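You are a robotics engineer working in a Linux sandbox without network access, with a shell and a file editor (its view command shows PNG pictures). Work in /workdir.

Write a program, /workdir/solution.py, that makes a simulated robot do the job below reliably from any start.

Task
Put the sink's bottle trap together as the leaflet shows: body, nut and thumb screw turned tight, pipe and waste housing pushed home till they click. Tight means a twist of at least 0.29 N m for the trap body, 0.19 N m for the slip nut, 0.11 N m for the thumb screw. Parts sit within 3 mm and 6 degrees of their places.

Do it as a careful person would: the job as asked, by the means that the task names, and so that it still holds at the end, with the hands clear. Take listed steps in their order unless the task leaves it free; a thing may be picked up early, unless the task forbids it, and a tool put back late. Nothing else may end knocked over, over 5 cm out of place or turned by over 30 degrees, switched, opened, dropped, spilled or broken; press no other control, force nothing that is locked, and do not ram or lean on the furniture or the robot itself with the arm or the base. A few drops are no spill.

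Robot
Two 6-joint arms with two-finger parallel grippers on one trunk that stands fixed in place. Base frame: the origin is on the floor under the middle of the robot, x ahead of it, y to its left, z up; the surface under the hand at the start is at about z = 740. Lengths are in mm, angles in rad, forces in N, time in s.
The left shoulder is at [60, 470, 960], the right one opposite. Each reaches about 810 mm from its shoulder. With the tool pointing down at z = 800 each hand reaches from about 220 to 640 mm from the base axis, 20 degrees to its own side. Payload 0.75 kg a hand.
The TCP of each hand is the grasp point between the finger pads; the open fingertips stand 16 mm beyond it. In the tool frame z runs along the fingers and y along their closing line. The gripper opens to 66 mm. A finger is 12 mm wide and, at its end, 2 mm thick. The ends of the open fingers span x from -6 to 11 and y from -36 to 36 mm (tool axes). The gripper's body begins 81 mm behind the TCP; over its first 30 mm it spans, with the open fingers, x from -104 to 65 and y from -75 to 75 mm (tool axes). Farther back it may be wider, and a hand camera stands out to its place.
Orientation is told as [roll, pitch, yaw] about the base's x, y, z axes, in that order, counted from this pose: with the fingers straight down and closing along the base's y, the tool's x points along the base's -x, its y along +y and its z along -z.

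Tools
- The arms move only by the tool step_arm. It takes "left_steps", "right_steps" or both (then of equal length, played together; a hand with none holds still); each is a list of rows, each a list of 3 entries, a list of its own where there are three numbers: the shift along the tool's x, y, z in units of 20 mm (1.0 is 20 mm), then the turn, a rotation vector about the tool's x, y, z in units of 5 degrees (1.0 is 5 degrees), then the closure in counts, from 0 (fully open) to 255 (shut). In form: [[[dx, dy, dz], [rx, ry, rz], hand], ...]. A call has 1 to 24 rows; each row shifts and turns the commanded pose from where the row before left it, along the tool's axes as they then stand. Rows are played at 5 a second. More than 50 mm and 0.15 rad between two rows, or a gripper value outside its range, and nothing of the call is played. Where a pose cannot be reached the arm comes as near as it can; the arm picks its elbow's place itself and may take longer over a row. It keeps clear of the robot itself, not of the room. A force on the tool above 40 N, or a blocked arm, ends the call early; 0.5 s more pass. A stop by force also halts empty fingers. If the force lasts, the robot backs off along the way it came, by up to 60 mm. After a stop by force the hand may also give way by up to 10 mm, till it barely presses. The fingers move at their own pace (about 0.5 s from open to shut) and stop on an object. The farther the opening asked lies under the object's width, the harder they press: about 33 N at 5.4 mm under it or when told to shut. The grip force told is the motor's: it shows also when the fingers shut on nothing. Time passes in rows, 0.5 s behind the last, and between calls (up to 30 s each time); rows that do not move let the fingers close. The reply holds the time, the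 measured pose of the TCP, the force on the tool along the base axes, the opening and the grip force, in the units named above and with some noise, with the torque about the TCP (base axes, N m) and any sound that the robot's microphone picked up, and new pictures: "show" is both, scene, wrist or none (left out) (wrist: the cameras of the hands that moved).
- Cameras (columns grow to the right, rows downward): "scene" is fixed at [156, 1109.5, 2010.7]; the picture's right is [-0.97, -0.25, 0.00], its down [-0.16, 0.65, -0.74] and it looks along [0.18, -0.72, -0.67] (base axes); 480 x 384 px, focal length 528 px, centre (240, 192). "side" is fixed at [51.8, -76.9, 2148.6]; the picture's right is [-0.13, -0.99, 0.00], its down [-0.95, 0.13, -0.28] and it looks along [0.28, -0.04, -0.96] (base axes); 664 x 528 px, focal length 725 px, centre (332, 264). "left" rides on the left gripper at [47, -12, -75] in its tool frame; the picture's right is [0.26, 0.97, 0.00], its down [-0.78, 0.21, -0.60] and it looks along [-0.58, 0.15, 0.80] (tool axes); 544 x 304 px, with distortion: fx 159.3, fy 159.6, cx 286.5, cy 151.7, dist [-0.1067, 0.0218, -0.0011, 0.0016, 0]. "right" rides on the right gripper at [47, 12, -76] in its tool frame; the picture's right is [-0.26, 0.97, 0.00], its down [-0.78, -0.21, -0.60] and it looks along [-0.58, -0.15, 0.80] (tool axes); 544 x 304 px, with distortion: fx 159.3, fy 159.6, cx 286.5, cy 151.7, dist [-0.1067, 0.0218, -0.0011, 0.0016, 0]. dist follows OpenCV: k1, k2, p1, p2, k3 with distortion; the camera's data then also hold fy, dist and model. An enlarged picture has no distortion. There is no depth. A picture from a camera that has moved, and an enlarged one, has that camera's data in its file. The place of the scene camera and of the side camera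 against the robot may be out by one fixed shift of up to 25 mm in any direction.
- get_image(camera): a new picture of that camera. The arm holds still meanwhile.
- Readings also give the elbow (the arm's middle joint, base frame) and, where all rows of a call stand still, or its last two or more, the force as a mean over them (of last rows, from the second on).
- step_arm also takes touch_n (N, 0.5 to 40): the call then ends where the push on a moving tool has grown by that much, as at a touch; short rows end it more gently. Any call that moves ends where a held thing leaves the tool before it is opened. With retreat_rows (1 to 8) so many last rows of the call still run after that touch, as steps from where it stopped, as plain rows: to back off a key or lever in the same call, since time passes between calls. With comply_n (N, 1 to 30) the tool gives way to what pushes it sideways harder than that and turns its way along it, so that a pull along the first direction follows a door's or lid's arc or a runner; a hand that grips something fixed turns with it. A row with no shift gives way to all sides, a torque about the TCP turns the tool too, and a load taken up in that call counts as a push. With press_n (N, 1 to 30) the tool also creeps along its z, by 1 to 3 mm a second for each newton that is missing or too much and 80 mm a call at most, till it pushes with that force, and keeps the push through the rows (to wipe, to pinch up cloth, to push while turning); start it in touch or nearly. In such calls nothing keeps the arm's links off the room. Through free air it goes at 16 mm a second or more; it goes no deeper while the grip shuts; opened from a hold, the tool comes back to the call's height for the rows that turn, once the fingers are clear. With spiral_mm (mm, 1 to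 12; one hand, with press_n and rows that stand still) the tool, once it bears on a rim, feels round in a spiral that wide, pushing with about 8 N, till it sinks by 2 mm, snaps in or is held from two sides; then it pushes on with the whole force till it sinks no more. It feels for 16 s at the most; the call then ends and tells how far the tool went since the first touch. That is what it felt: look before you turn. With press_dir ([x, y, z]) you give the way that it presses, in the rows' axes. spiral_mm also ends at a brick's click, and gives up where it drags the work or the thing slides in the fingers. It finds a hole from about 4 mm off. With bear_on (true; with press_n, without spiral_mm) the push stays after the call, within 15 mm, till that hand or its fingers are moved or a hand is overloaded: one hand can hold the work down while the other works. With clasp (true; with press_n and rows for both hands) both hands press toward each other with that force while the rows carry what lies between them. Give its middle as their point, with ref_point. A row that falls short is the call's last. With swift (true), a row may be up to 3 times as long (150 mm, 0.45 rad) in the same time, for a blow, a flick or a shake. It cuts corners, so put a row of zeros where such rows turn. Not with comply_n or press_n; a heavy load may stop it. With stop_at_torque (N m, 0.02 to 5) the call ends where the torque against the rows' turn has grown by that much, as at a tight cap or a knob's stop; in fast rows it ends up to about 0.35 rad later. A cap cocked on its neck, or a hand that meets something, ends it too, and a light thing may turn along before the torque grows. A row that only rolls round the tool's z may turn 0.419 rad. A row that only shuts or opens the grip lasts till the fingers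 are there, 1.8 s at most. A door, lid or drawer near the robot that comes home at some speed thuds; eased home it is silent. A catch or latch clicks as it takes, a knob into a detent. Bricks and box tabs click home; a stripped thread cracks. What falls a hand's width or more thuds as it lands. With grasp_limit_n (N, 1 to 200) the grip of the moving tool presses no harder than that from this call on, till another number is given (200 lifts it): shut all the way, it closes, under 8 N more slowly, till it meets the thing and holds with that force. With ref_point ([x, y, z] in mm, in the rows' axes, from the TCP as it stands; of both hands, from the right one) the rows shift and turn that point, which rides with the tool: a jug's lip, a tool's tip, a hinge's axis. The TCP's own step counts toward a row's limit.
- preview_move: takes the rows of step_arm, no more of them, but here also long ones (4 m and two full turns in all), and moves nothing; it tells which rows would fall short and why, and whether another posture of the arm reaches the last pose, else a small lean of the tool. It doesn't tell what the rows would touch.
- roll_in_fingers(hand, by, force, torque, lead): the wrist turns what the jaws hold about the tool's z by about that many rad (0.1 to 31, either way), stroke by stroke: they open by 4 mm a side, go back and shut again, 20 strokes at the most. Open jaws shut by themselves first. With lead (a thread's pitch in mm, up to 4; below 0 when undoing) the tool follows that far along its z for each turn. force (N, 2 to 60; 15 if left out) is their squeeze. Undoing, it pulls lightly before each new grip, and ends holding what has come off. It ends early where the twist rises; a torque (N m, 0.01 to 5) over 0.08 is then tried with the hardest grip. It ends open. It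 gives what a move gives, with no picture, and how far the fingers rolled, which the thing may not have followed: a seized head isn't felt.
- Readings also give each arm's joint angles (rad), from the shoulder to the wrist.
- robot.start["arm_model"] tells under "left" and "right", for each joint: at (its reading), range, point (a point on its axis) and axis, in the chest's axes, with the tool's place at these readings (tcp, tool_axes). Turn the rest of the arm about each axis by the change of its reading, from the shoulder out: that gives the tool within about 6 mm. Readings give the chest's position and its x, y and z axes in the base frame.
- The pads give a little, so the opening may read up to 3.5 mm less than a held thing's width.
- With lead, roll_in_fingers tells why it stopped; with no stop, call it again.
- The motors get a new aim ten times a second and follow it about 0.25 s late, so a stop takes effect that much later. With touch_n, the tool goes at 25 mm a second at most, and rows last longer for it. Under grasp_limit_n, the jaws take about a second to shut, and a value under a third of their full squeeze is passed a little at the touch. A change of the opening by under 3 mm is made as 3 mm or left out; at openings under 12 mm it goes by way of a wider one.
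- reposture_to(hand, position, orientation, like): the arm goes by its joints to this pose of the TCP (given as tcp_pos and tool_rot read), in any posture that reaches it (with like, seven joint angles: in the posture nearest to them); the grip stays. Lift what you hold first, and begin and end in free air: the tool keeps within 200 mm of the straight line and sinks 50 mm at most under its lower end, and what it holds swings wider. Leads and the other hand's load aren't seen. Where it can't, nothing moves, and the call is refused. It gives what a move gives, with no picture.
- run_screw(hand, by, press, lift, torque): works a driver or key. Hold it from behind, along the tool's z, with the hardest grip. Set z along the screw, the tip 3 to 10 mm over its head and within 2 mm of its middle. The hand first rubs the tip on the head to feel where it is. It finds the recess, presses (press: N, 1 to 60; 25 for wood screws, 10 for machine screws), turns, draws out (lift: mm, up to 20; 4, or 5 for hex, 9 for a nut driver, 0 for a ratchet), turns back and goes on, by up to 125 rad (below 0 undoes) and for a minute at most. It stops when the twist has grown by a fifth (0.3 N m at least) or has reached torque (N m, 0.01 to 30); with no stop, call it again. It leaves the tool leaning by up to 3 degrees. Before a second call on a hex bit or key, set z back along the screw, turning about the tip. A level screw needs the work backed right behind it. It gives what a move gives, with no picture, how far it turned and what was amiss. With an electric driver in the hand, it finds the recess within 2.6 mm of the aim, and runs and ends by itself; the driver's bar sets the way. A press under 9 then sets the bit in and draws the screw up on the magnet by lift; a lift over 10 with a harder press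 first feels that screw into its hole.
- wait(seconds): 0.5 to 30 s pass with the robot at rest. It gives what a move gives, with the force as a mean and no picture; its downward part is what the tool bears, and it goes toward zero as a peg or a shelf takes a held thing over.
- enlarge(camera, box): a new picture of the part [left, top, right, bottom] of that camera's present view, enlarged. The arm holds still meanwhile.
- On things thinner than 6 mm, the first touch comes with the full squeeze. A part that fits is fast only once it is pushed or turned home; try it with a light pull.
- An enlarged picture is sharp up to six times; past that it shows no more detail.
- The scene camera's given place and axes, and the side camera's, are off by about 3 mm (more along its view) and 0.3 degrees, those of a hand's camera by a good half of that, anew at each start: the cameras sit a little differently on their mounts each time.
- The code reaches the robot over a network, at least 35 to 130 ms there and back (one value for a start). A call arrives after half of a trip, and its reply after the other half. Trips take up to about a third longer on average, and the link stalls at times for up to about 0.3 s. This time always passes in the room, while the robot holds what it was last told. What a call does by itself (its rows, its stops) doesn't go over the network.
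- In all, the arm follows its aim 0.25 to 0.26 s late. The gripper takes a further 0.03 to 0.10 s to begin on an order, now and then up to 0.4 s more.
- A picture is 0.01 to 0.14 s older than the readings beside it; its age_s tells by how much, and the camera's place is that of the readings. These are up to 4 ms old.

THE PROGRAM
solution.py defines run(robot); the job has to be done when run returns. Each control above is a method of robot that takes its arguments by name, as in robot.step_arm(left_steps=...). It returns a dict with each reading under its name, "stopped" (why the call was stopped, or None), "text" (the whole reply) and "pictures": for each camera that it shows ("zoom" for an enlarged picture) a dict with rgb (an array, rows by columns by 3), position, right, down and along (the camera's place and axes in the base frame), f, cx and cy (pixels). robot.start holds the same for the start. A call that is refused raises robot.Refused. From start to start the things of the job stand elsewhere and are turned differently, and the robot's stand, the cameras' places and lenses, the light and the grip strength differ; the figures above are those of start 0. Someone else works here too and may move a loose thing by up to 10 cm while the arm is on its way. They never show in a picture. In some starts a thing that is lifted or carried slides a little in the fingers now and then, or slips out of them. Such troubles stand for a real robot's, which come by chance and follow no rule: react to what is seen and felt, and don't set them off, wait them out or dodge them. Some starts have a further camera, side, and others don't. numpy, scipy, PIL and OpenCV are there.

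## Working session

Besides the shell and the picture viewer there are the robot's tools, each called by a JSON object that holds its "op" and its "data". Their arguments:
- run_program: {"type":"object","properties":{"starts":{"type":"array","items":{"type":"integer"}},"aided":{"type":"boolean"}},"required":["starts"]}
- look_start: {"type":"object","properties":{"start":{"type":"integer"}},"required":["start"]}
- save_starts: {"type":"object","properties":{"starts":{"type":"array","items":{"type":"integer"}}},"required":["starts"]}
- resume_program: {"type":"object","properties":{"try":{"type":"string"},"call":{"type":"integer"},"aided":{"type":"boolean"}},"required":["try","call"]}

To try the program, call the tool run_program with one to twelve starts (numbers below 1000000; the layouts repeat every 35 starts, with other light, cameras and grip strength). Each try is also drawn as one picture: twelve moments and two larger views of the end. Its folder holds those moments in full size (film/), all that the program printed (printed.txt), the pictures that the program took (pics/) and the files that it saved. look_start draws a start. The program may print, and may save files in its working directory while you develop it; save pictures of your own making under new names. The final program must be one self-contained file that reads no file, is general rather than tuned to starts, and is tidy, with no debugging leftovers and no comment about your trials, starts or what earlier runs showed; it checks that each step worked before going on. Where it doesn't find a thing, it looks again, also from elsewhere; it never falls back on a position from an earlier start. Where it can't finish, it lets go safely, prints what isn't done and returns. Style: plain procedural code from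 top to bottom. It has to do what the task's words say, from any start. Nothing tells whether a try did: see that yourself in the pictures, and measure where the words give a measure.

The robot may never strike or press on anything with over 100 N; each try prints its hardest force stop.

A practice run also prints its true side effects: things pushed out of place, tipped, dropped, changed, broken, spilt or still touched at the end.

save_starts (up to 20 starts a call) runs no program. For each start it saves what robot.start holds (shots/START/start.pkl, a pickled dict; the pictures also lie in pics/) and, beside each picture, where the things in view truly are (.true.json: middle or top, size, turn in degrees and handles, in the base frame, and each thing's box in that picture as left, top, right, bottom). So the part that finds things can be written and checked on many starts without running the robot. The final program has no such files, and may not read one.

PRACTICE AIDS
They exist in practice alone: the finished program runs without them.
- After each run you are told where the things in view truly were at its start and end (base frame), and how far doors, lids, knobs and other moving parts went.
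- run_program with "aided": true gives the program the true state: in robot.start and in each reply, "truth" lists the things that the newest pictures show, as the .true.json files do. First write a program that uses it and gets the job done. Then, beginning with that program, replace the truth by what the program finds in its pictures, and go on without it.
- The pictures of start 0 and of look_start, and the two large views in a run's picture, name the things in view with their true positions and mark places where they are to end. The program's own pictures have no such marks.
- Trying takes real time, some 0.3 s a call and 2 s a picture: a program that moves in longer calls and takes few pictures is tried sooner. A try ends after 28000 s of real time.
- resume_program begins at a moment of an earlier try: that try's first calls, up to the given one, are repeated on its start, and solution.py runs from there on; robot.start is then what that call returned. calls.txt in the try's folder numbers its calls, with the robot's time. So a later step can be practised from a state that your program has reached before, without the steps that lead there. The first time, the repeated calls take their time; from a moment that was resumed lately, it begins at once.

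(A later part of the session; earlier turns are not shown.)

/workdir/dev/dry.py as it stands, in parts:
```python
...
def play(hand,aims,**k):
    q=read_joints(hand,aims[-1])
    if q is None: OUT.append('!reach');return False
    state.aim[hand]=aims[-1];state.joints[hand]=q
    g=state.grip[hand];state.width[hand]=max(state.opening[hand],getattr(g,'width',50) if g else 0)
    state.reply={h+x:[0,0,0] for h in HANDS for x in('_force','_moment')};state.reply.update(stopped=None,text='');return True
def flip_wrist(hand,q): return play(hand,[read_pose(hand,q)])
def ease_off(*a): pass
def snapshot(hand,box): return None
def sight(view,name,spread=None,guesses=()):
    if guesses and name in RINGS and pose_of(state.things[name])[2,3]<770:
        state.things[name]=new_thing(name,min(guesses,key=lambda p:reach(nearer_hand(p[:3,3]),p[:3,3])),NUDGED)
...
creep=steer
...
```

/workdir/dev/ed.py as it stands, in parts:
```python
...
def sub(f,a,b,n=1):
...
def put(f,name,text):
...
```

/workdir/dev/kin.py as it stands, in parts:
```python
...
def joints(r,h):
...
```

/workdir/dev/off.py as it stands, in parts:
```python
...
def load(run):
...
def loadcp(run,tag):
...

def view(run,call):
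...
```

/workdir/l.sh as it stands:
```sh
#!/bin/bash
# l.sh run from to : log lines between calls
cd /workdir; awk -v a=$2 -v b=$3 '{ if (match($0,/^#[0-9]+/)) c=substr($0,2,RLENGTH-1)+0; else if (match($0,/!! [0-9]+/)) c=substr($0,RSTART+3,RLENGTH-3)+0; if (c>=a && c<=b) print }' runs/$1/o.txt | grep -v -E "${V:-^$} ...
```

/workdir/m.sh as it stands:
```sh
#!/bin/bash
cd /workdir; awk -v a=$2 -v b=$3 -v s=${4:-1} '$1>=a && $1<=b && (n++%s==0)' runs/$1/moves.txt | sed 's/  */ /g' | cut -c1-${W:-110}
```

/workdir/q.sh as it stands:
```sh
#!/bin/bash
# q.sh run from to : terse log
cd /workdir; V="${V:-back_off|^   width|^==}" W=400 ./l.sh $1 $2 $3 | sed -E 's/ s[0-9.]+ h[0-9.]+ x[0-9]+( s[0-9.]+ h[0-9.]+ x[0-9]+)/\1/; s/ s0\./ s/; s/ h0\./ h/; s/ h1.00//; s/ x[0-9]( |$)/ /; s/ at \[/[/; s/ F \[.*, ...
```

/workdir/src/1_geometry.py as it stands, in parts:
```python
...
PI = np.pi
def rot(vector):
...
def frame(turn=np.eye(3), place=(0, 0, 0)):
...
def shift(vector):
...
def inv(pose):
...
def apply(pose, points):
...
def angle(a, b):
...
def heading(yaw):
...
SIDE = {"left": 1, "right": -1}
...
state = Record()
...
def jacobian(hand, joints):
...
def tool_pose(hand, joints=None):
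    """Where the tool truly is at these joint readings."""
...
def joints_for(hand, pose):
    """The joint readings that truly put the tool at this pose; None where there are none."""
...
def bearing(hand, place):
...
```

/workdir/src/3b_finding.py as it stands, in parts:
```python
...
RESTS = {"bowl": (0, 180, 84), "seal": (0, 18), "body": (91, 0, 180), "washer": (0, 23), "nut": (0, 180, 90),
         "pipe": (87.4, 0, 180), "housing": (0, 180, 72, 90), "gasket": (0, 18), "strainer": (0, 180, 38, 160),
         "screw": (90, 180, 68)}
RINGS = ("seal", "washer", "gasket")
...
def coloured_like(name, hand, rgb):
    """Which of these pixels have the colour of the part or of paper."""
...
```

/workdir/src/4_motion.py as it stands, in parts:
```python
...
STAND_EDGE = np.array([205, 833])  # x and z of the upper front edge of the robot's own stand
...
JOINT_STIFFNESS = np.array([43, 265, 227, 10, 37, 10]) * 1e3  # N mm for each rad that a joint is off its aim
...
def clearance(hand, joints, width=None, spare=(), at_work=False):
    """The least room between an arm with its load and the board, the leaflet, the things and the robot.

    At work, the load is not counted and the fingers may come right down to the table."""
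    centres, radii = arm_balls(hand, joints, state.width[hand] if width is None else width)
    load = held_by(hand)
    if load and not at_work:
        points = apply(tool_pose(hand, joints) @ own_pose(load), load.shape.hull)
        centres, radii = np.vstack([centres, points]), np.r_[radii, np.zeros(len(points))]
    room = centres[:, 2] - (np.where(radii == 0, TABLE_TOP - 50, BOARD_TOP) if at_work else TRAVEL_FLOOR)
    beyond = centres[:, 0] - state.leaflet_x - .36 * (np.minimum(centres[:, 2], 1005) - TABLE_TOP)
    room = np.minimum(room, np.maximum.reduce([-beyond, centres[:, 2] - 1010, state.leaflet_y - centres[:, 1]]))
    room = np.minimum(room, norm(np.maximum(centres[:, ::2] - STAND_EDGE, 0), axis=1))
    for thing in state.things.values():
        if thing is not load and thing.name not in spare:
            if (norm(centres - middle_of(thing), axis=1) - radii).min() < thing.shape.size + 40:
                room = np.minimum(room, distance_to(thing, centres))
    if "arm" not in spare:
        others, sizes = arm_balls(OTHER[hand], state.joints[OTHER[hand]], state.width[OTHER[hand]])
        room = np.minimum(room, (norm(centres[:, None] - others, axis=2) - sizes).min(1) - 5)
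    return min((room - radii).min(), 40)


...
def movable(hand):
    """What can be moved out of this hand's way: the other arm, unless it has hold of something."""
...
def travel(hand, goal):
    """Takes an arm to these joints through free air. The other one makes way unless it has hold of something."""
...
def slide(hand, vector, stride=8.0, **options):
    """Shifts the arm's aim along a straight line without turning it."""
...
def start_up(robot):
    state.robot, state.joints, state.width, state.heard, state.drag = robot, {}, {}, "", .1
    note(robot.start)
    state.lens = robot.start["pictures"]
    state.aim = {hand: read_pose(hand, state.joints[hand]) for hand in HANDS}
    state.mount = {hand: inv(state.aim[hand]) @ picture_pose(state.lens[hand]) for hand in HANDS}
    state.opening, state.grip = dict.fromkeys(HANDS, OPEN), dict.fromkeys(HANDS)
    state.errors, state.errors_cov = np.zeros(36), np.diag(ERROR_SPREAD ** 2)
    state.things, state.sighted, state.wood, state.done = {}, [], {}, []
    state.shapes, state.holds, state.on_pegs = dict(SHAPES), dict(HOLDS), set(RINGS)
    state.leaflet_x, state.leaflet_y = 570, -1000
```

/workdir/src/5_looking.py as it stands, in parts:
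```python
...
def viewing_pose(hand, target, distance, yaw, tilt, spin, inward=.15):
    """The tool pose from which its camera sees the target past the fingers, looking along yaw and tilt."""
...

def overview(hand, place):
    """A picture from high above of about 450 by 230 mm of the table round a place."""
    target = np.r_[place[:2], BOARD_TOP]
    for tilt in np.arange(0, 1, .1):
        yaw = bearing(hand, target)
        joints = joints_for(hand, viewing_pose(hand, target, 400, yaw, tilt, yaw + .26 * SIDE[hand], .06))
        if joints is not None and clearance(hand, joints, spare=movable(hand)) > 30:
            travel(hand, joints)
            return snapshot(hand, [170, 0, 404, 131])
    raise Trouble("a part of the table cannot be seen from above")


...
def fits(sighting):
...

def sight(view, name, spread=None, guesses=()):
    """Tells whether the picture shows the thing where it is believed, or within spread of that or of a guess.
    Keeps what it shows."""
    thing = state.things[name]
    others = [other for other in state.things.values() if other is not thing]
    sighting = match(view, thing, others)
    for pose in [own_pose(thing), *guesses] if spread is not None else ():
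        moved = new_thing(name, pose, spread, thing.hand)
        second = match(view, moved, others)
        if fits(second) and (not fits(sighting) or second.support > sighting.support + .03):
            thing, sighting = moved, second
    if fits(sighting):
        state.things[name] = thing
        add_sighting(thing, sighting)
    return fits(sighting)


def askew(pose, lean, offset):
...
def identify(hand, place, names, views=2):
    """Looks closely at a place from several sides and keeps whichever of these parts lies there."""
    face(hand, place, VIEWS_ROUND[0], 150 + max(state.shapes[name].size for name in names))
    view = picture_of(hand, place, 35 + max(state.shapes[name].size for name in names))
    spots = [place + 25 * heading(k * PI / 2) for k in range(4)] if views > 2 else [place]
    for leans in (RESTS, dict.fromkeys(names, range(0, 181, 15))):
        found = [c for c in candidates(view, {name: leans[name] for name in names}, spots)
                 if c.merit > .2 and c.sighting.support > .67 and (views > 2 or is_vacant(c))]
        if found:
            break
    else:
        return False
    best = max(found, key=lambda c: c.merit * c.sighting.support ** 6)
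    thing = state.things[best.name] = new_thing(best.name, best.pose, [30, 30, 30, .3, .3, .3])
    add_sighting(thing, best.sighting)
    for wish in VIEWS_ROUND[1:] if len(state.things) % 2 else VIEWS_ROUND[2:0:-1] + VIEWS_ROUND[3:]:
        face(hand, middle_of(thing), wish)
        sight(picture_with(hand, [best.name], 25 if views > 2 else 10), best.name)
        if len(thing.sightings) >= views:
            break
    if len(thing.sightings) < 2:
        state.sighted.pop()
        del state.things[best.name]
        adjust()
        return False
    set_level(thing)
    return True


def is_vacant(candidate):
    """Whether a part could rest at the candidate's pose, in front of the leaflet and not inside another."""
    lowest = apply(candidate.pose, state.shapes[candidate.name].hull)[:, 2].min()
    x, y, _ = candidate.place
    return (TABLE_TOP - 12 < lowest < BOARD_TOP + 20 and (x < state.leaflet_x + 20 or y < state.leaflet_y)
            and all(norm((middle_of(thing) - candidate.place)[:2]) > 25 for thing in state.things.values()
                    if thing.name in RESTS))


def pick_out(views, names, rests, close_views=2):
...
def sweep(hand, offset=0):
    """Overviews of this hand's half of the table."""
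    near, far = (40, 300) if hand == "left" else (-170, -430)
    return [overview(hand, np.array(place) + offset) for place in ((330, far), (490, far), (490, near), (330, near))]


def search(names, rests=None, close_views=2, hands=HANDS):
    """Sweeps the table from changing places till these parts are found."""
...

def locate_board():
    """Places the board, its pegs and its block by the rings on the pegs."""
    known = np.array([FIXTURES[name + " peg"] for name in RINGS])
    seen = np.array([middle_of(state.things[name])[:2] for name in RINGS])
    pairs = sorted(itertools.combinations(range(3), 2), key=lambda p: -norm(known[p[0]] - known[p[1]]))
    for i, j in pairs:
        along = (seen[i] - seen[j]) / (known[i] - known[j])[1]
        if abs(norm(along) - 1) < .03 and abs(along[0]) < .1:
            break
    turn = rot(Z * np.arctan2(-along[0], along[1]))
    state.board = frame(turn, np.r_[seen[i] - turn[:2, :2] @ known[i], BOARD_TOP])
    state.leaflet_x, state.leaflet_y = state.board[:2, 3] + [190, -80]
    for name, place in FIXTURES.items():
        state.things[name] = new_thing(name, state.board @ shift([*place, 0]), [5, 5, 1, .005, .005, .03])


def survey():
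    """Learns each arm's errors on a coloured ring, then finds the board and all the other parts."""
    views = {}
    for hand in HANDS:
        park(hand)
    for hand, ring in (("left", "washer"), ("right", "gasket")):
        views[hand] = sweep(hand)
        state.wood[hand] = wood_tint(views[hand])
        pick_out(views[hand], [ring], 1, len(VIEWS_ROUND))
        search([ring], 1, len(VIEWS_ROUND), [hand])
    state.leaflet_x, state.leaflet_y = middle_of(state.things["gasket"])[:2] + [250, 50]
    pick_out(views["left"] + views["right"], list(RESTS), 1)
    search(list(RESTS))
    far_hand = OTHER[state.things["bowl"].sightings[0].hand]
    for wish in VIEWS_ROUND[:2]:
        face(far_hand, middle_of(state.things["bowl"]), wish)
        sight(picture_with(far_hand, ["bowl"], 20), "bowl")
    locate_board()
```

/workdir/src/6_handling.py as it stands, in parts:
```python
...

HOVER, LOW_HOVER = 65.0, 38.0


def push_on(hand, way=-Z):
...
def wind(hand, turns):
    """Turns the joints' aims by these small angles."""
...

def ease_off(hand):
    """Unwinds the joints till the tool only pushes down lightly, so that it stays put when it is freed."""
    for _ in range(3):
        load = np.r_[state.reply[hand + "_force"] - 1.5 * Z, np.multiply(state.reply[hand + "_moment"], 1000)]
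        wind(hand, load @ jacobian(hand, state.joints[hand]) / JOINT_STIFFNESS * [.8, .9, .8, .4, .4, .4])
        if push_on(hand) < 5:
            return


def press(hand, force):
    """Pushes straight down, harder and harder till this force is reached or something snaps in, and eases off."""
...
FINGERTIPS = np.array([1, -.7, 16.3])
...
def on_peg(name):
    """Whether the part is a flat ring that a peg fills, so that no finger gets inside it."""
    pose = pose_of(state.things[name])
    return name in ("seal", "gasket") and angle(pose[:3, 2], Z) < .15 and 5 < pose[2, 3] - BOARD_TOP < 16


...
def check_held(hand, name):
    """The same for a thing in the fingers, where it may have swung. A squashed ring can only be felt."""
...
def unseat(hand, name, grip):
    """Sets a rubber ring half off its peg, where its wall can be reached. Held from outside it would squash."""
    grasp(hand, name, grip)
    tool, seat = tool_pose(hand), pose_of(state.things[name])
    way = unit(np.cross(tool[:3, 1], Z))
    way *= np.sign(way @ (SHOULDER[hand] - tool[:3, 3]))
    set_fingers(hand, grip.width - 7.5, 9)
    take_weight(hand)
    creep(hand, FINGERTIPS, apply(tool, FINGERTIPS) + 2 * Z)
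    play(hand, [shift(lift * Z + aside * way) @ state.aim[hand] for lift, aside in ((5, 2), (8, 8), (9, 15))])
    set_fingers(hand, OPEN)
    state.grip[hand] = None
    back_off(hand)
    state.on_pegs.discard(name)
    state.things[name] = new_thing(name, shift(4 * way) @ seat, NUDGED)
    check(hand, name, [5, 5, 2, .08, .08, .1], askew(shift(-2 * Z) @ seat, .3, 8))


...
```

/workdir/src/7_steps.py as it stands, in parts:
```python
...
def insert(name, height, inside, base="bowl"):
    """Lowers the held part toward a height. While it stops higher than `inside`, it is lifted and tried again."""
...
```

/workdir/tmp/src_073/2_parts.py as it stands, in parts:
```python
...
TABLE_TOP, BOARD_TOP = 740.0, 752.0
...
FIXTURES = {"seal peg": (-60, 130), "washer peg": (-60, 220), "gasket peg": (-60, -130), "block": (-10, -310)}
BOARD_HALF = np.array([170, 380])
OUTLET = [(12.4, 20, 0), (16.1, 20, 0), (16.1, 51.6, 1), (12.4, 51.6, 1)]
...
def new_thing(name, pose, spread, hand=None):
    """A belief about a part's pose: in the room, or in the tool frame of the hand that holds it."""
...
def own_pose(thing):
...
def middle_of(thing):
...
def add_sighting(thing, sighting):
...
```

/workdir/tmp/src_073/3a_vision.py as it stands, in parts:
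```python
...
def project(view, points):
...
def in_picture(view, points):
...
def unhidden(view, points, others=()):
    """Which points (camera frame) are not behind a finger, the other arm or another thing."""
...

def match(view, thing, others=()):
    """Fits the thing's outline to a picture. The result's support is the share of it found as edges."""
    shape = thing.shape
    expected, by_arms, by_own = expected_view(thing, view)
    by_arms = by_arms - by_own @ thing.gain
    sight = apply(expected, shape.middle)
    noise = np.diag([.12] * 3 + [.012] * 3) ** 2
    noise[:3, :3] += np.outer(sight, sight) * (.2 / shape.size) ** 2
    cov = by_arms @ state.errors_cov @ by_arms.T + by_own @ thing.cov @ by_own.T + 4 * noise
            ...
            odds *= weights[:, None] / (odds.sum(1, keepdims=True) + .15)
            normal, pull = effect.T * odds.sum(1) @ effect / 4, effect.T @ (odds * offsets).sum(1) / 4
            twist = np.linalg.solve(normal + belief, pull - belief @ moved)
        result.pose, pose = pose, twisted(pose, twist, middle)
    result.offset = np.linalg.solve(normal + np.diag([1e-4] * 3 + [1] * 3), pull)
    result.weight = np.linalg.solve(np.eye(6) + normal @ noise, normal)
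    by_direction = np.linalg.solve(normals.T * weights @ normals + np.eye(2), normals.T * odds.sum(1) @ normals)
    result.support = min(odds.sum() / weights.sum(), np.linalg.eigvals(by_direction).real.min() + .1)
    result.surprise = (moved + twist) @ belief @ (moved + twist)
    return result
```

```bash
cd /workdir && W=330 V='back_off|^   width|^==|sight' ./q.sh 076_start15 470 740; ./q.sh 076_start4 1358 1512 | grep gasket | sed -n '1p;4p;7p;10p;13p'; python tmp/sv.py runs/076_start15 'bowl seal' 4 .55
```

```text
#492 r steer 9 rad -0.0 tan 0.1 z -1.0 F2.8
#505 SEAT seal seat [3.3 0.7 36.4]t16.9 bowl [368.2 -145.9 752.]
#519 r steer 10 rad 0.5 tan 0.3 z 0.4 F3.8
#528 press None 9:-0.1/-0.5 14:-0.1/-0.7 18:-0.0/-0.6 24:-0.2/-0.6 27:-0.1/-0.9 29:-0.1/-0.9 33:-0.1/-0.9 9:-0.1/-0.6 3:-1.5/-0.5
#541 SEAT seal seat [2.2 0.1 35.9]t15.0 bowl [367.5 -146.7 751.8]
#555 r steer 9 rad 0.2 tan 0.4 z 0.5 F3.3
#565 press None 11:0.1/-0.5 13:-0.0/-0.5 19:0.0/-0.6 24:-0.0/-0.6 25:-0.0/-1.1 29:-0.2/-1.3 29:-0.4/-1.4 34:-0.7/-2.0 10:-0.4/-1.5 4:-0.8/-1.4
#578 SEAT seal seat [1.4 0. 35.3]t13.1 bowl [366.5 -147.6 752.1]
#592 r steer 10 rad 0.0 tan 0.4 z -0.2 F2.6
#601 press None 6:-0.2/-0.4 13:-0.2/-1.0 18:-0.3/-1.2 22:-0.4/-1.2 25:-0.8/-1.3 30:-0.9/-1.2 35:-0.8/-1.3 8:0.7/-0.8 5:0.6/-1.0
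#614 SEAT seal seat [0. 0.3 36.3]t13.3 bowl [367. -145.3 751.8]
#628 r steer 10 rad -0.5 tan 0.4 z -0.4 F2.9
#637 press None 6:-0.1/-1.1 11:-0.3/-1.4 14:-0.4/-1.7 19:-0.4/-1.8 25:-0.4/-1.9 29:-0.6/-2.0 32:-0.6/-1.9 10:-0.3/-1.7 3:-0.5/-1.4
#649 SEAT seal seat [0.1 0.2 36.1]t13.1 bowl [366.6 -145.6 752.1]
#663 r steer 9 rad 0.5 tan -0.1 z 0.5 F3.0
#677 press None 6:-0.8/-2.1 11:-1.0/-2.7 15:-1.0/-2.8 19:-1.0/-2.8 25:-1.3/-3.0 27:-1.4/-3.0 19:-2.0/-4.7 23:-4.6/-9.8 28:-4.7/-9.8 27:-4.6/-9.7 30:-4.6/-9.9 8:-4.7/-9.4 6:-4.5/-9.5 4:-6.3/-9.0
#685 TROUBLE the seal does not lie in its place lay_in
 T bowl [368, -146, 773]t0 z [752, 795] seal [368, -147, 784] tilt 0 z [782, 785]
#692 SEAT seal seat [-0.2 0.6 29.5]t0.3 bowl [365.8 -145.3 752.]
#693 PICK body left w 46.2 wall 0t42 slant 0.50 cost 2.28
#702 l steer 4 HIT rad -2.6 tan 0.8 z 5.3 F2.6
#717 l steer 14 rad -0.9 tan 0.6 z -0.5 F3.1
#728 PUT body[369. -14. 752.] lean 0.0
#1358 r s82 h87 x16 gasket[369.3 -219.5 761.5]t0.5
#1395 r s83 h88 x10 gasket[366.3 -221.2 762.]t2.7
#1430 r s84 h97 gasket[356.5 -221.2 761.8]t4.0
#1470 r s84 h98 gasket[350.6 -225.4 760.5]t8.0
#1508 r s84 h99 x11 gasket[348.4 -227.8 759.9]t14.2
```

View /workdir/tmp/m1.png

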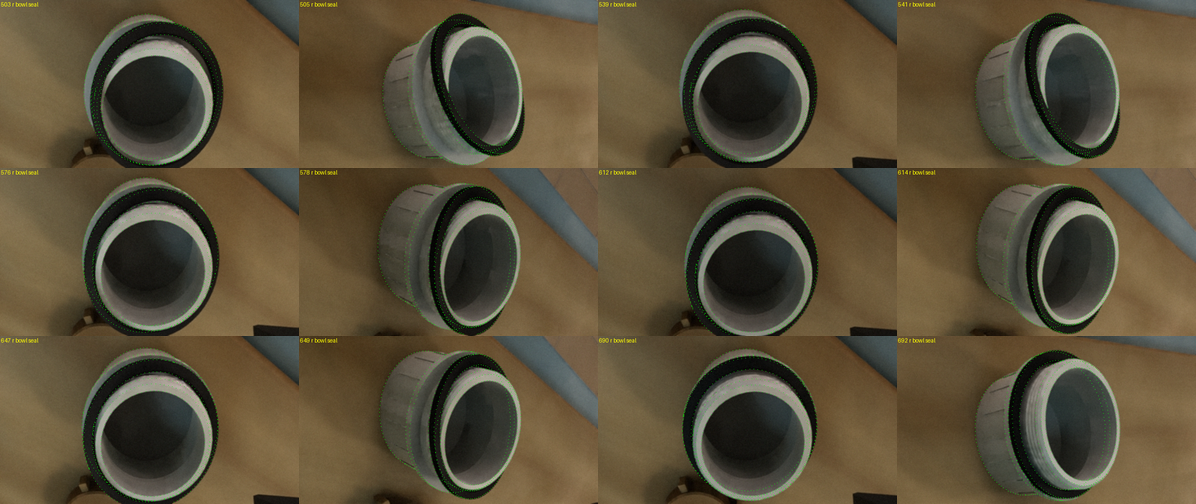

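```bash
cd /workdir && python tmp/sv.py runs/076_start4 '^#(1358|1395|1430|1470|1508|1512) ' 3 .7; ./m.sh 076_start4 1343 1351;  ./m.sh 076_start4 1415 1424
```

```text
1343 r 3 r398.3 t373.6 z772.2 F -0 1 4.4 Mz -0.05 w 56.7 4.0 q6 0.63 lag 6 2 -21 12 5 -29 grasp_limit_n=3 
1344 r 3 r398.3 t373.6 z772.2 F 0 1 4.7 Mz -0.02 w 56.4 8.9 q6 0.63 lag 6 2 -21 12 5 -30 grasp_limit_n=9 
1345 r 1 r397.8 t373.6 z772.4 F 2 1 -4.8 Mz -0.05 w 56.4 8.5 q6 0.62 lag 5 22 -18 15 4 -34 
1346 r 1 r397.7 t373.1 z773.1 F 5 1 -5.4 Mz -0.03 w 55.8 7.5 q6 0.62 lag 5 25 -18 12 5 -34 
1347 r 1 r396.5 t372.7 z774.1 F -1 -0 -0.2 Mz -0.02 w 54.9 7.2 q6 0.62 lag 4 24 -16 12 11 -34 
1348 r 1 r398.4 t372.7 z775.2 F -2 -0 -5.4 Mz 0.02 w 53.9 10.5 q6 0.63 lag 2 21 -14 11 9 -32 
1349 r 3 r391.5 t381.6 z785.4 F 1 1 -1.2 Mz -0.02 w 49.9 0.1 q6 0.65 lag -5 22 -19 13 -5 -38 ['stopped in row 
1350 r 3 r391.5 t381.8 z785.4 F 1 0 -0.6 Mz -0.07 w 66.0 0.1 q6 0.65 lag 0 0 0 2 0 0 grasp_limit_n=200 
1351 r 1 r390.7 t380.4 z785.6 F -2 0 -0.4 Mz 0.08 w 66.0 0.1 q6 0.65 lag 0 7 4 -5 3 0 
1415 r 3 r397.1 t374.6 z774.0 F 2 -1 4.4 Mz -0.03 w 55.8 3.7 q6 0.38 lag -4 -9 -3 -1 -2 2 grasp_limit_n=3 
1416 r 3 r397.1 t374.6 z774.0 F 3 -1 5.1 Mz -0.07 w 55.5 9.7 q6 0.38 lag -4 -9 -3 -1 -2 2 grasp_limit_n=9 
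1417 r 1 r397.0 t374.7 z774.1 F 1 -1 -3.1 Mz -0.1 w 55.5 9.1 q6 0.38 lag -4 11 -1 -1 -5 0 
1418 r 1 r397.5 t375.2 z774.3 F 7 -1 -3.8 Mz 0.09 w 55.5 9.2 q6 0.38 lag -3 16 -2 -2 -5 2 
1419 r 1 r397.1 t375.4 z775.8 F 2 -1 -0.6 Mz -0.04 w 54.6 8.8 q6 0.38 lag -2 18 -3 -2 1 3 
1420 r 1 r397.3 t376.4 z776.3 F 5 1 -4.2 Mz -0.11 w 54.2 13.5 q6 0.38 lag 0 17 -2 1 -1 4 
1421 r 1 r398.1 t376.3 z777.1 F -1 1 0.0 Mz -0.07 w 49.0 2.6 q6 0.38 lag 2 14 -1 5 -4 2 ['stopped in row 1 (ri
1422 r 3 r384.8 t384.4 z781.7 F 5 0 -3.9 Mz 0.04 w 50.5 0.1 q6 0.39 lag -4 14 -5 -1 0 -2 
1423 r 3 r383.7 t384.9 z782.2 F 1 -0 -3.3 Mz 0.04 w 65.7 0.0 q6 0.39 lag -4 10 0 0 -2 -1 grasp_limit_n=200 
1424 r 1 r382.6 t384.5 z782.6 F 1 -1 -5.4 Mz 0.08 w 65.7 0.1 q6 0.39 lag -4 14 4 -2 0 1 
```

View /workdir/tmp/m1.png

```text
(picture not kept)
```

```bash
cd /workdir && cat > tmp/slips.py <<'E'
import re,glob,sys,numpy as np
A=lambda s:np.array(s.split(),float)
for f in sorted(sum([glob.glob(f'runs/{a}_*/o.txt') for a in sys.argv[1:]],[])):
    last={};out=[];n=0
    for l in open(f):
        n+='PICK' in l
        m=re.search(r'#(\d+) . sight ok.* (\w+) at \[(.*?)\] tilt \S+( in hand \[(.*?)\] axis \[(.*?)\])?',l)
        if m:
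            v=np.r_[A(m[5]),A(m[6])] if m[4] else None
            if v is not None and last.get(m[2]) is not None and m[2]!='bowl':
                d=v-last[m[2]]
                if np.linalg.norm(d[:3])>1.8 or np.linalg.norm(d[3:])>4: out.append(f'#{m[1]} {m[2]} {np.linalg.norm(d[:3]):.0f}mm {np.linalg.norm(d[3:]):.0f}d')
            last[m[2]]=v
        m=re.search(r'#(\d+) PICK (\w+)',l)
        if m: last[m[2]]=None
        m=re.search(r'#(\d+) TROUBLE the (\w+) is not where.*(grasp>check|check_held.*|order)$',l.strip())
        if m: out.append(f'#{m[1]} {m[2]} {m[3][:7]}')
    print(f.split('/')[1],n,'picks:','; '.join(out[:7]))
E
python tmp/slips.py 073 076
```

```text
073_start1 17 picks: 
073_start11 6 picks: #585 body 3mm 2d; #644 body 4mm 3d
073_start17 18 picks: #212 seal grasp>c; #1583 washer check_h
073_start2 6 picks: #510 body 3mm 3d
073_start3 23 picks: #2239 screw 3mm 6d
073_start5 6 picks: #433 body 7mm 8d; #492 body 4mm 3d; #725 body 3mm 3d
076_start10 8 picks: #631 body order
076_start12 23 picks: #1652 screw 4mm 8d
076_start13 15 picks: #972 pipe grasp>c; #982 pipe grasp>c; #992 pipe grasp>c
076_start15 11 picks: #180 gasket grasp>c
076_start16 8 picks: #781 body grasp>c
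076_start19 12 picks: 
076_start4 19 picks: #657 washer order; #1664 screw order
076_start5 27 picks: #296 seal 2mm 4d; #1592 screw grasp>c; #1646 screw 4mm 5d; #1736 screw grasp>c
076_start7 14 picks: #495 body 4mm 3d; #1099 nut 1mm 9d; #1188 nut 3mm 2d; #1392 nut grasp>c
076_start8 8 picks: #782 body 3mm 2d; #841 body 4mm 3d; #1082 body grasp>c
```

```bash
cd /workdir && cat > tmp/col.py <<'E'
import sys;sys.path.insert(0,'dev')
from off import *
for d in sorted(glob.glob('runs/07[36]_*')):
    run=d[5:];tag=[l.split()[2] for l in open(d+'/o.txt') if l.startswith('== check')][-1];loadcp(run+'/' if 0 else run,tag) if 0 else vars(state).update(pickle.load(open(f'{d}/cp_{tag}.pkl','rb'))[0])
    V=pickle.load(open(d+'/views.pkl','rb'))['views'];out={}
    for t in state.sighted:
        if t.name in RINGS:
            for s in t.sightings:
                v=[v for v in V if v['hand']==s.hand and np.allclose(v['joints'][s.hand],s.joints[s.hand],atol=1e-9,rtol=0)]
                if not v: continue
                v=Record(maps={},rgb=cv2.imread(f"{d}/v{v[0]['call']}.png")[...,::-1].copy(),**v[0])
                others=[b for b in state.sighted if b.name=='bowl' and any(x.joints is s.joints for x in b.sightings)]
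                prof=t.shape.pieces[0][0];P=apply(s.pose,[prof[:2,0].mean()*heading(y)+t.shape.middle for y in np.arange(60)*PI/30])
                P=P[in_picture(v,P)&unhidden(v,P,others)];c,r=np.round(project(v,P)).astype(int).T
                out.setdefault(t.name,[]).append((round(float(coloured_like(t.name,v.hand,v.rgb)[r,c].mean()),2),v.call))
    print(run,*[f'{k[0]} {len(x)} {sorted(x)[:3]}' for k,x in out.items()])
E
timeout 550 python tmp/col.py
```

```text
073_start1 w 16 [(1.0, 12), (1.0, 14), (1.0, 16)] g 21 [(1.0, 36), (1.0, 38), (1.0, 40)] s 25 [(0.88, 424), (0.95, 309), (0.97, 294)]
073_start11 w 7 [(1.0, 12), (1.0, 14), (1.0, 16)] g 7 [(1.0, 36), (1.0, 38), (1.0, 40)] s 16 [(0.87, 295), (0.9, 272), (0.91, 347)]
073_start17 w 45 [(1.0, 12), (1.0, 14), (1.0, 16)] g 27 [(1.0, 36), (1.0, 38), (1.0, 40)] s 15 [(0.97, 336), (0.97, 338), (1.0, 58)]
073_start2 w 7 [(1.0, 12), (1.0, 14), (1.0, 16)] g 7 [(1.0, 36), (1.0, 38), (1.0, 40)] s 18 [(0.94, 346), (0.98, 304), (1.0, 53)]
073_start3 w 26 [(0.82, 23), (0.98, 912), (1.0, 12)] g 18 [(1.0, 36), (1.0, 38), (1.0, 40)] s 18 [(0.94, 367), (0.97, 302), (0.98, 204)]
073_start5 w 7 [(0.8, 23), (1.0, 12), (1.0, 14)] g 7 [(1.0, 36), (1.0, 38), (1.0, 40)] s 18 [(0.97, 244), (0.98, 229), (1.0, 61)]
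076_start10 w 7 [(1.0, 12), (1.0, 14), (1.0, 16)] g 6 [(1.0, 36), (1.0, 38), (1.0, 40)] s 18 [(0.91, 468), (0.97, 410), (1.0, 54)]
076_start12 w 20 [(0.92, 23), (1.0, 12), (1.0, 14)] g 18 [(1.0, 37), (1.0, 39), (1.0, 41)] s 17 [(0.94, 385), (0.96, 294), (0.97, 228)]
076_start13 w 18 [(1.0, 12), (1.0, 14), (1.0, 16)] g 7 [(1.0, 36), (1.0, 38), (1.0, 40)] s 13 [(0.96, 250), (0.97, 197), (0.97, 224)]
076_start15 w 20 [(1.0, 12), (1.0, 14), (1.0, 16)] g 19 [(1.0, 36), (1.0, 38), (1.0, 40)] s 29 [(0.94, 421), (0.95, 612), (0.97, 576)]
076_start16 w 7 [(1.0, 12), (1.0, 14), (1.0, 16)] g 7 [(1.0, 36), (1.0, 38), (1.0, 40)] s 18 [(0.95, 336), (0.98, 334), (1.0, 54)]
076_start19 w 18 [(0.92, 23), (1.0, 12), (1.0, 14)] g 7 [(1.0, 36), (1.0, 38), (1.0, 40)] s 20 [(0.96, 484), (0.97, 329), (0.97, 343)]
076_start4 w 24 [(1.0, 12), (1.0, 14), (1.0, 16)] g 28 [(1.0, 36), (1.0, 38), (1.0, 40)] s 13 [(0.88, 306), (0.97, 230), (0.98, 200)]
076_start5 w 20 [(0.95, 23), (1.0, 12), (1.0, 14)] g 23 [(1.0, 37), (1.0, 39), (1.0, 41)] s 21 [(0.93, 270), (0.96, 257), (0.97, 168)]
076_start7 w 20 [(0.88, 23), (1.0, 12), (1.0, 14)] g 15 [(1.0, 36), (1.0, 38), (1.0, 40)] s 18 [(0.98, 413), (1.0, 53), (1.0, 55)]
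076_start8 w 7 [(1.0, 12), (1.0, 14), (1.0, 16)] g 15 [(1.0, 36), (1.0, 38), (1.0, 40)] s 24 [(0.03, 541), (0.09, 539), (0.71, 464)]/workdir/tmp/col.py:15: RuntimeWarning: Mean of empty slice.
  out.setdefault(t.name,[]).append((round(float(coloured_like(t.name,v.hand,v.rgb)[r,c].mean()),2),v.call))
numpy/_core/_methods.py:144: RuntimeWarning: invalid value encountered in scalar divide
  ret = ret.dtype.type(ret / rcount)
```

```bash
cd /workdir && cat dev/ed.py && cp -r src tmp/src_076 && cat > tmp/e1.py <<'E'
import sys;sys.path.insert(0,'dev')
from ed import *
# ring colour
sub('3a','''def match(view, thing, others=()):''','''def ring_colour(view, ring, pose, others):
    """The share of a ring's wall that shows its colour. By its edges alone, any round rim passes for a ring."""
    radius = ring.shape.pieces[0][0][:2, 0].mean()
    points = apply(pose, [radius * heading(yaw) + ring.shape.middle for yaw in np.arange(60) * PI / 30])
    points = points[in_picture(view, points) & unhidden(view, points, others)]
    columns, rows = np.round(project(view, points)).astype(int).T
    return (coloured_like(ring.name, view.hand, view.rgb)[rows, columns].sum() + 1) / (len(points) + 1)


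def match(view, thing, others=()):''')
sub('3a','''    result.surprise = (moved''','''    if thing.name in RINGS:
        result.support = min(result.support, ring_colour(view, thing, pose, others) + .1)
    result.surprise = (moved''')
# keep-out
sub('4_','''    room = np.minimum(room, norm(np.maximum(centres[:, ::2] - STAND_EDGE, 0), axis=1))
''','''    room = np.minimum(room, norm(np.maximum(centres[:, ::2] - STAND_EDGE, 0), axis=1))
    ahead, aside, _ = apply(inv(state.board), centres).T
    room = np.minimum(room, np.maximum(TABLE_HALF - np.abs(aside), -60 - ahead))  # Furniture stands past the table's ends.
''')
sub('4_','''    state.leaflet_x, state.leaflet_y = 570, -1000
''','''    state.board, state.leaflet_x, state.leaflet_y = shift([450, 0, BOARD_TOP]), 570, -1000
''')
sub('2_','''BOARD_HALF = np.array([170, 380])''','''BOARD_HALF, TABLE_HALF = np.array([170, 380]), 640''')
put('5_','overview','''def overviews(hand, places):
    """Pictures from high above, each of about 450 by 230 mm of the table, round those places that can be seen so."""
    views = []
    for place in places:
        target = np.r_[place[:2], BOARD_TOP]
        yaw = bearing(hand, target)
        for tilt in np.arange(0, 1, .1):
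            joints = joints_for(hand, viewing_pose(hand, target, 400, yaw, tilt, yaw + .26 * SIDE[hand], .06))
            if joints is not None and clearance(hand, joints, spare=movable(hand)) > 30:
                travel(hand, joints)
                views.append(snapshot(hand, [170, 0, 404, 131]))
                break
    return views
''')
sub('5_','''    return [overview(hand, np.array(place) + offset) for place in ((330, far), (490, far), (490, near), (330, near))]''',
'''    return overviews(hand, np.array([(330, far), (490, far), (490, near), (330, near)]) + offset)''')
put('5_','fits','''def fits(thing, sighting):
    """Whether a sighting is to be trusted. Less is asked of the stack, whose joints are a little out of true."""
    return sighting.support > (.57 if thing.hand or thing.name == "bowl" else .62) and sighting.share > .2 and sighting.surprise < 30
''')
put('5_','sight','''def sight(view, name, spread=None, guesses=()):
    """Tells whether the picture shows the thing where it is believed, or within spread of that or of a guess.
    Keeps what it shows."""
    thing = state.things[name]
    others = [other for other in state.things.values() if other is not thing]
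    sighting = match(view, thing, others)
    seen = fits(thing, sighting)
    for pose in [own_pose(thing), *guesses] if spread is not None else ():
        moved = new_thing(name, pose, spread, thing.hand)
        second = match(view, moved, others)
        if fits(moved, second) and (not seen or second.support > sighting.support + .03):
            thing, sighting, seen = moved, second, True
    if seen:
        state.things[name] = thing
        add_sighting(thing, sighting)
    return seen
''')
put('5_','is_vacant','''def is_vacant(candidate):
    """Whether a part could rest at the candidate's pose: on the table, before the leaflet and not inside another."""
    lowest = apply(candidate.pose, state.shapes[candidate.name].hull)[:, 2].min()
    x, y, _ = candidate.place
    return (TABLE_TOP - 12 < lowest < BOARD_TOP + 20 and abs(y - state.board[1, 3]) < TABLE_HALF - 60
            and (x < state.leaflet_x + 20 or y < state.leaflet_y)
            and all(norm((middle_of(thing) - candidate.place)[:2]) > 25 for thing in state.things.values()
                    if thing.name in RESTS))
''')
sub('5_','''    state.board = frame(turn, np.r_[seen[i] - turn[:2, :2] @ known[i], BOARD_TOP])
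    state.leaflet_x, state.leaflet_y = state.board[:2, 3] + [190, -80]
''','''    set_board(turn, RINGS[i])
''')
sub('5_','''def locate_board():''','''def set_board(turn, ring):
    """Places the board by a ring on its peg, and behind it the room that the leaflet may take up."""
    state.board = frame(turn, middle_of(state.things[ring]) * [1, 1, 0] - turn @ [*FIXTURES[ring + " peg"], -BOARD_TOP])
    state.leaflet_x, state.leaflet_y = state.board[:2, 3] + [190, -80]


def locate_board():''')
sub('5_','''    state.leaflet_x, state.leaflet_y = middle_of(state.things["gasket"])[:2] + [250, 50]
''','''    set_board(np.eye(3), "gasket")
''')
# ease_off
put('6_','ease_off','''def ease_off(hand):
    """Unwinds the joints till the tool hardly pushes any more, so that it stays put when it is freed."""
    for _ in range(3):
        axes = rot(Z * state.joints[hand][0])
        force = state.reply[hand + "_force"] @ axes
        force = force - np.clip(force, -FRICTION, FRICTION)
        if norm(force) < 2.5:
            return
        wind(hand, axes @ (force * [.4, .4, .9]) @ jacobian(hand, state.joints[hand])[:3] / JOINT_STIFFNESS)
''')
sub('6_','''HOVER, LOW_HOVER = 65.0, 38.0
''','''HOVER, LOW_HOVER = 65.0, 38.0
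FRICTION = np.array([8, 2, 2])  # The force that the joints' friction may feign: outward, sideways and upward.
''')
sub('6_','''angle(pose[:3, 2], Z) < .15 and 5 <''','''angle(pose[:3, 2], Z) < .05 and 5 <''')
sub('6_','''    creep(hand, FINGERTIPS, apply(tool, FINGERTIPS) + 2 * Z)
    play(hand, [shift(lift * Z + aside * way) @ state.aim[hand] for lift, aside in ((5, 2), (8, 8), (9, 15))])
''','''    for _ in range(7):
        moved = apply(tool_pose(hand), FINGERTIPS) - apply(tool, FINGERTIPS)
        if moved[2] > 7 or state.width[hand] < grip.width - 3.5:  # The ring gives once it is clear of the peg.
            break
        slide(hand, 3 * Z - .5 * moved * [1, 1, 0])
    slide(hand, 4 * Z + 16 * way)
''')
E
python tmp/e1.py; grep -n 'overview\b\|overview(' src/*.py dev/*.py; cat dev/dry.py | head -60
```

```text
import sys
def sub(f,a,b,n=1):
    p='/workdir/'+f if '/' in f else '/workdir/src/'+[x for x in __import__('os').listdir('/workdir/src') if x.startswith(f)][0]
    s=open(p).read()
    if s.count(a)!=n: print('!!! count',s.count(a),f,a[:70]);return
    open(p,'w').write(s.replace(a,b))
def put(f,name,text):
    "replace top-level def name (or append)"
    import re
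    p='/workdir/'+f if '/' in f else '/workdir/src/'+[x for x in __import__('os').listdir('/workdir/src') if x.startswith(f)][0]
    s=open(p).read();m=re.search(r'^def '+name+r'\(.*?\n(?=\n\n|\S|\Z)',s,re.S|re.M)
    text=text.strip('\n')+'\n' if text else ''
    if m: s=s[:m.start()]+text+(s[m.end():] if text else s[m.end():].lstrip('\n'))
    else: s=s.rstrip('\n')+'\n\n\n'+text+'\n\n'
    open(p,'w').write(s)
src/5_looking.py:180:        pick_out([overview(hand, place + 60 * way * X) for way in (-1, 1)], [name], None)
dev/e1.py:8:                v=overview(h,np.array([x,y]))
"""Offline planning dry run: python dev/dry.py 0 1 2 ..."""
import glob,sys,os,json,pickle,time,traceback
for f in sorted(glob.glob('/workdir/src/[1-9]*.py')): exec(compile(open(f).read(),f,'exec'))
np.set_printoptions(linewidth=200, suppress=True, precision=0)
TN={'trap bowl':'bowl','bowl seal':'seal','pipe washer':'washer','waste gasket':'gasket','slip nut':'nut','inlet pipe':'pipe','waste housing':'housing','waste strainer':'strainer','thumb screw':'screw','trap body':'body'}
OUT=[]
def play(hand,aims,**k):
    q=read_joints(hand,aims[-1])
    if q is None: OUT.append('!reach');return False
    state.aim[hand]=aims[-1];state.joints[hand]=q
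    g=state.grip[hand];state.width[hand]=max(state.opening[hand],getattr(g,'width',50) if g else 0)
    state.reply={h+x:[0,0,0] for h in HANDS for x in('_force','_moment')};state.reply.update(stopped=None,text='');return True
def flip_wrist(hand,q): return play(hand,[read_pose(hand,q)])
def ease_off(*a): pass
def snapshot(hand,box): return None
def sight(view,name,spread=None,guesses=()):
    if guesses and name in RINGS and pose_of(state.things[name])[2,3]<770:
        state.things[name]=new_thing(name,min(guesses,key=lambda p:reach(nearer_hand(p[:3,3]),p[:3,3])),NUDGED)
    return True
def steer(hand,tip,target,*a,**k): return play(hand,[shift(target-apply(tool_pose(hand),tip))@state.aim[hand]])
creep=steer
def take_weight(*a): pass
def bear_down(*a): pass
def press(*a): state.heard+='snap'
def stroke(*a): return True
_home=is_home;seen=set()
def is_home(name,seat,slack=1):
    if slack==1 and name not in seen: seen.add(name);return False
    return True
_pick=pick
def pick(hand,name,grip):
    T=pose_of(state.things[name])@grip.pose;OUT.append(f'{name[:3]}{hand[0].upper()}{np.degrees(angle(T[:3,2],-Z)):.0f}'+(f'({grip.cost:.1f})' if grip.cost>1.5 else ''));_pick(hand,name,grip)
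_put=put_down
def put_down(hand,name,pose): OUT[-1]+='>' if pose[2,2]>.5 else '_';_put(hand,name,pose)
_steady=steady
def steady(name):
    _steady(name);g=state.grip[HELPER];OUT.append(f'[h{g.height:.0f}+{g.lift} {g.cost:.1f}]')
class R:
    Refused=KeyError
def dry(n):
    R.start=pickle.load(open(f'/workdir/shots/{n}/start.pkl','rb'));start_up(R);del OUT[:];seen.clear();t0=time.time()
    for f in glob.glob(f'/workdir/shots/{n}/pics/*.true.json'):
        for t in json.load(open(f))['things']:
            if t['name'] in TN:
                nm=TN[t['name']];sh=SHAPES[nm];turn=rot(Z*np.radians(t['yaw']+90))@rot(Y*np.radians(t['tilt']))@rot(Z*(1.31 if nm=='body' else 0))
                p=np.array(t['centre'])-turn@(sh.middle+(11.5*X if nm=='body' else 0))
                if t['tilt']<3: p[2]=t['foot_top_z'][0]
                state.things[nm]=new_thing(nm,frame(turn,p),NUDGED)
    miss=[k for k in RESTS if k not in state.things]
    if any(k in RINGS for k in miss):
        have=[k for k in RINGS if k not in miss][0]
        for k in RINGS:
            if k in miss: state.things[k]=new_thing(k,shift(np.r_[np.subtract(FIXTURES[k+' peg'],FIXTURES[have+' peg']),0])@pose_of(state.things[have]),NUDGED);miss.remove(k)
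    locate_board()
    for k in miss:
        state.things[k]=new_thing(k,shift([0,0,0]),NUDGED);s=free_spots(k,lambda s:norm(s[:2]-[350,-300])/100)[0][0]
        state.things[k]=new_thing(k,shift(s*[1,1,0])@next(resting_poses(SHAPES[k],np.radians(RESTS[k][0]),BOARD_TOP)),NUDGED)
    try:
        for h in HANDS: park(h)
        for name in STEPS:
```

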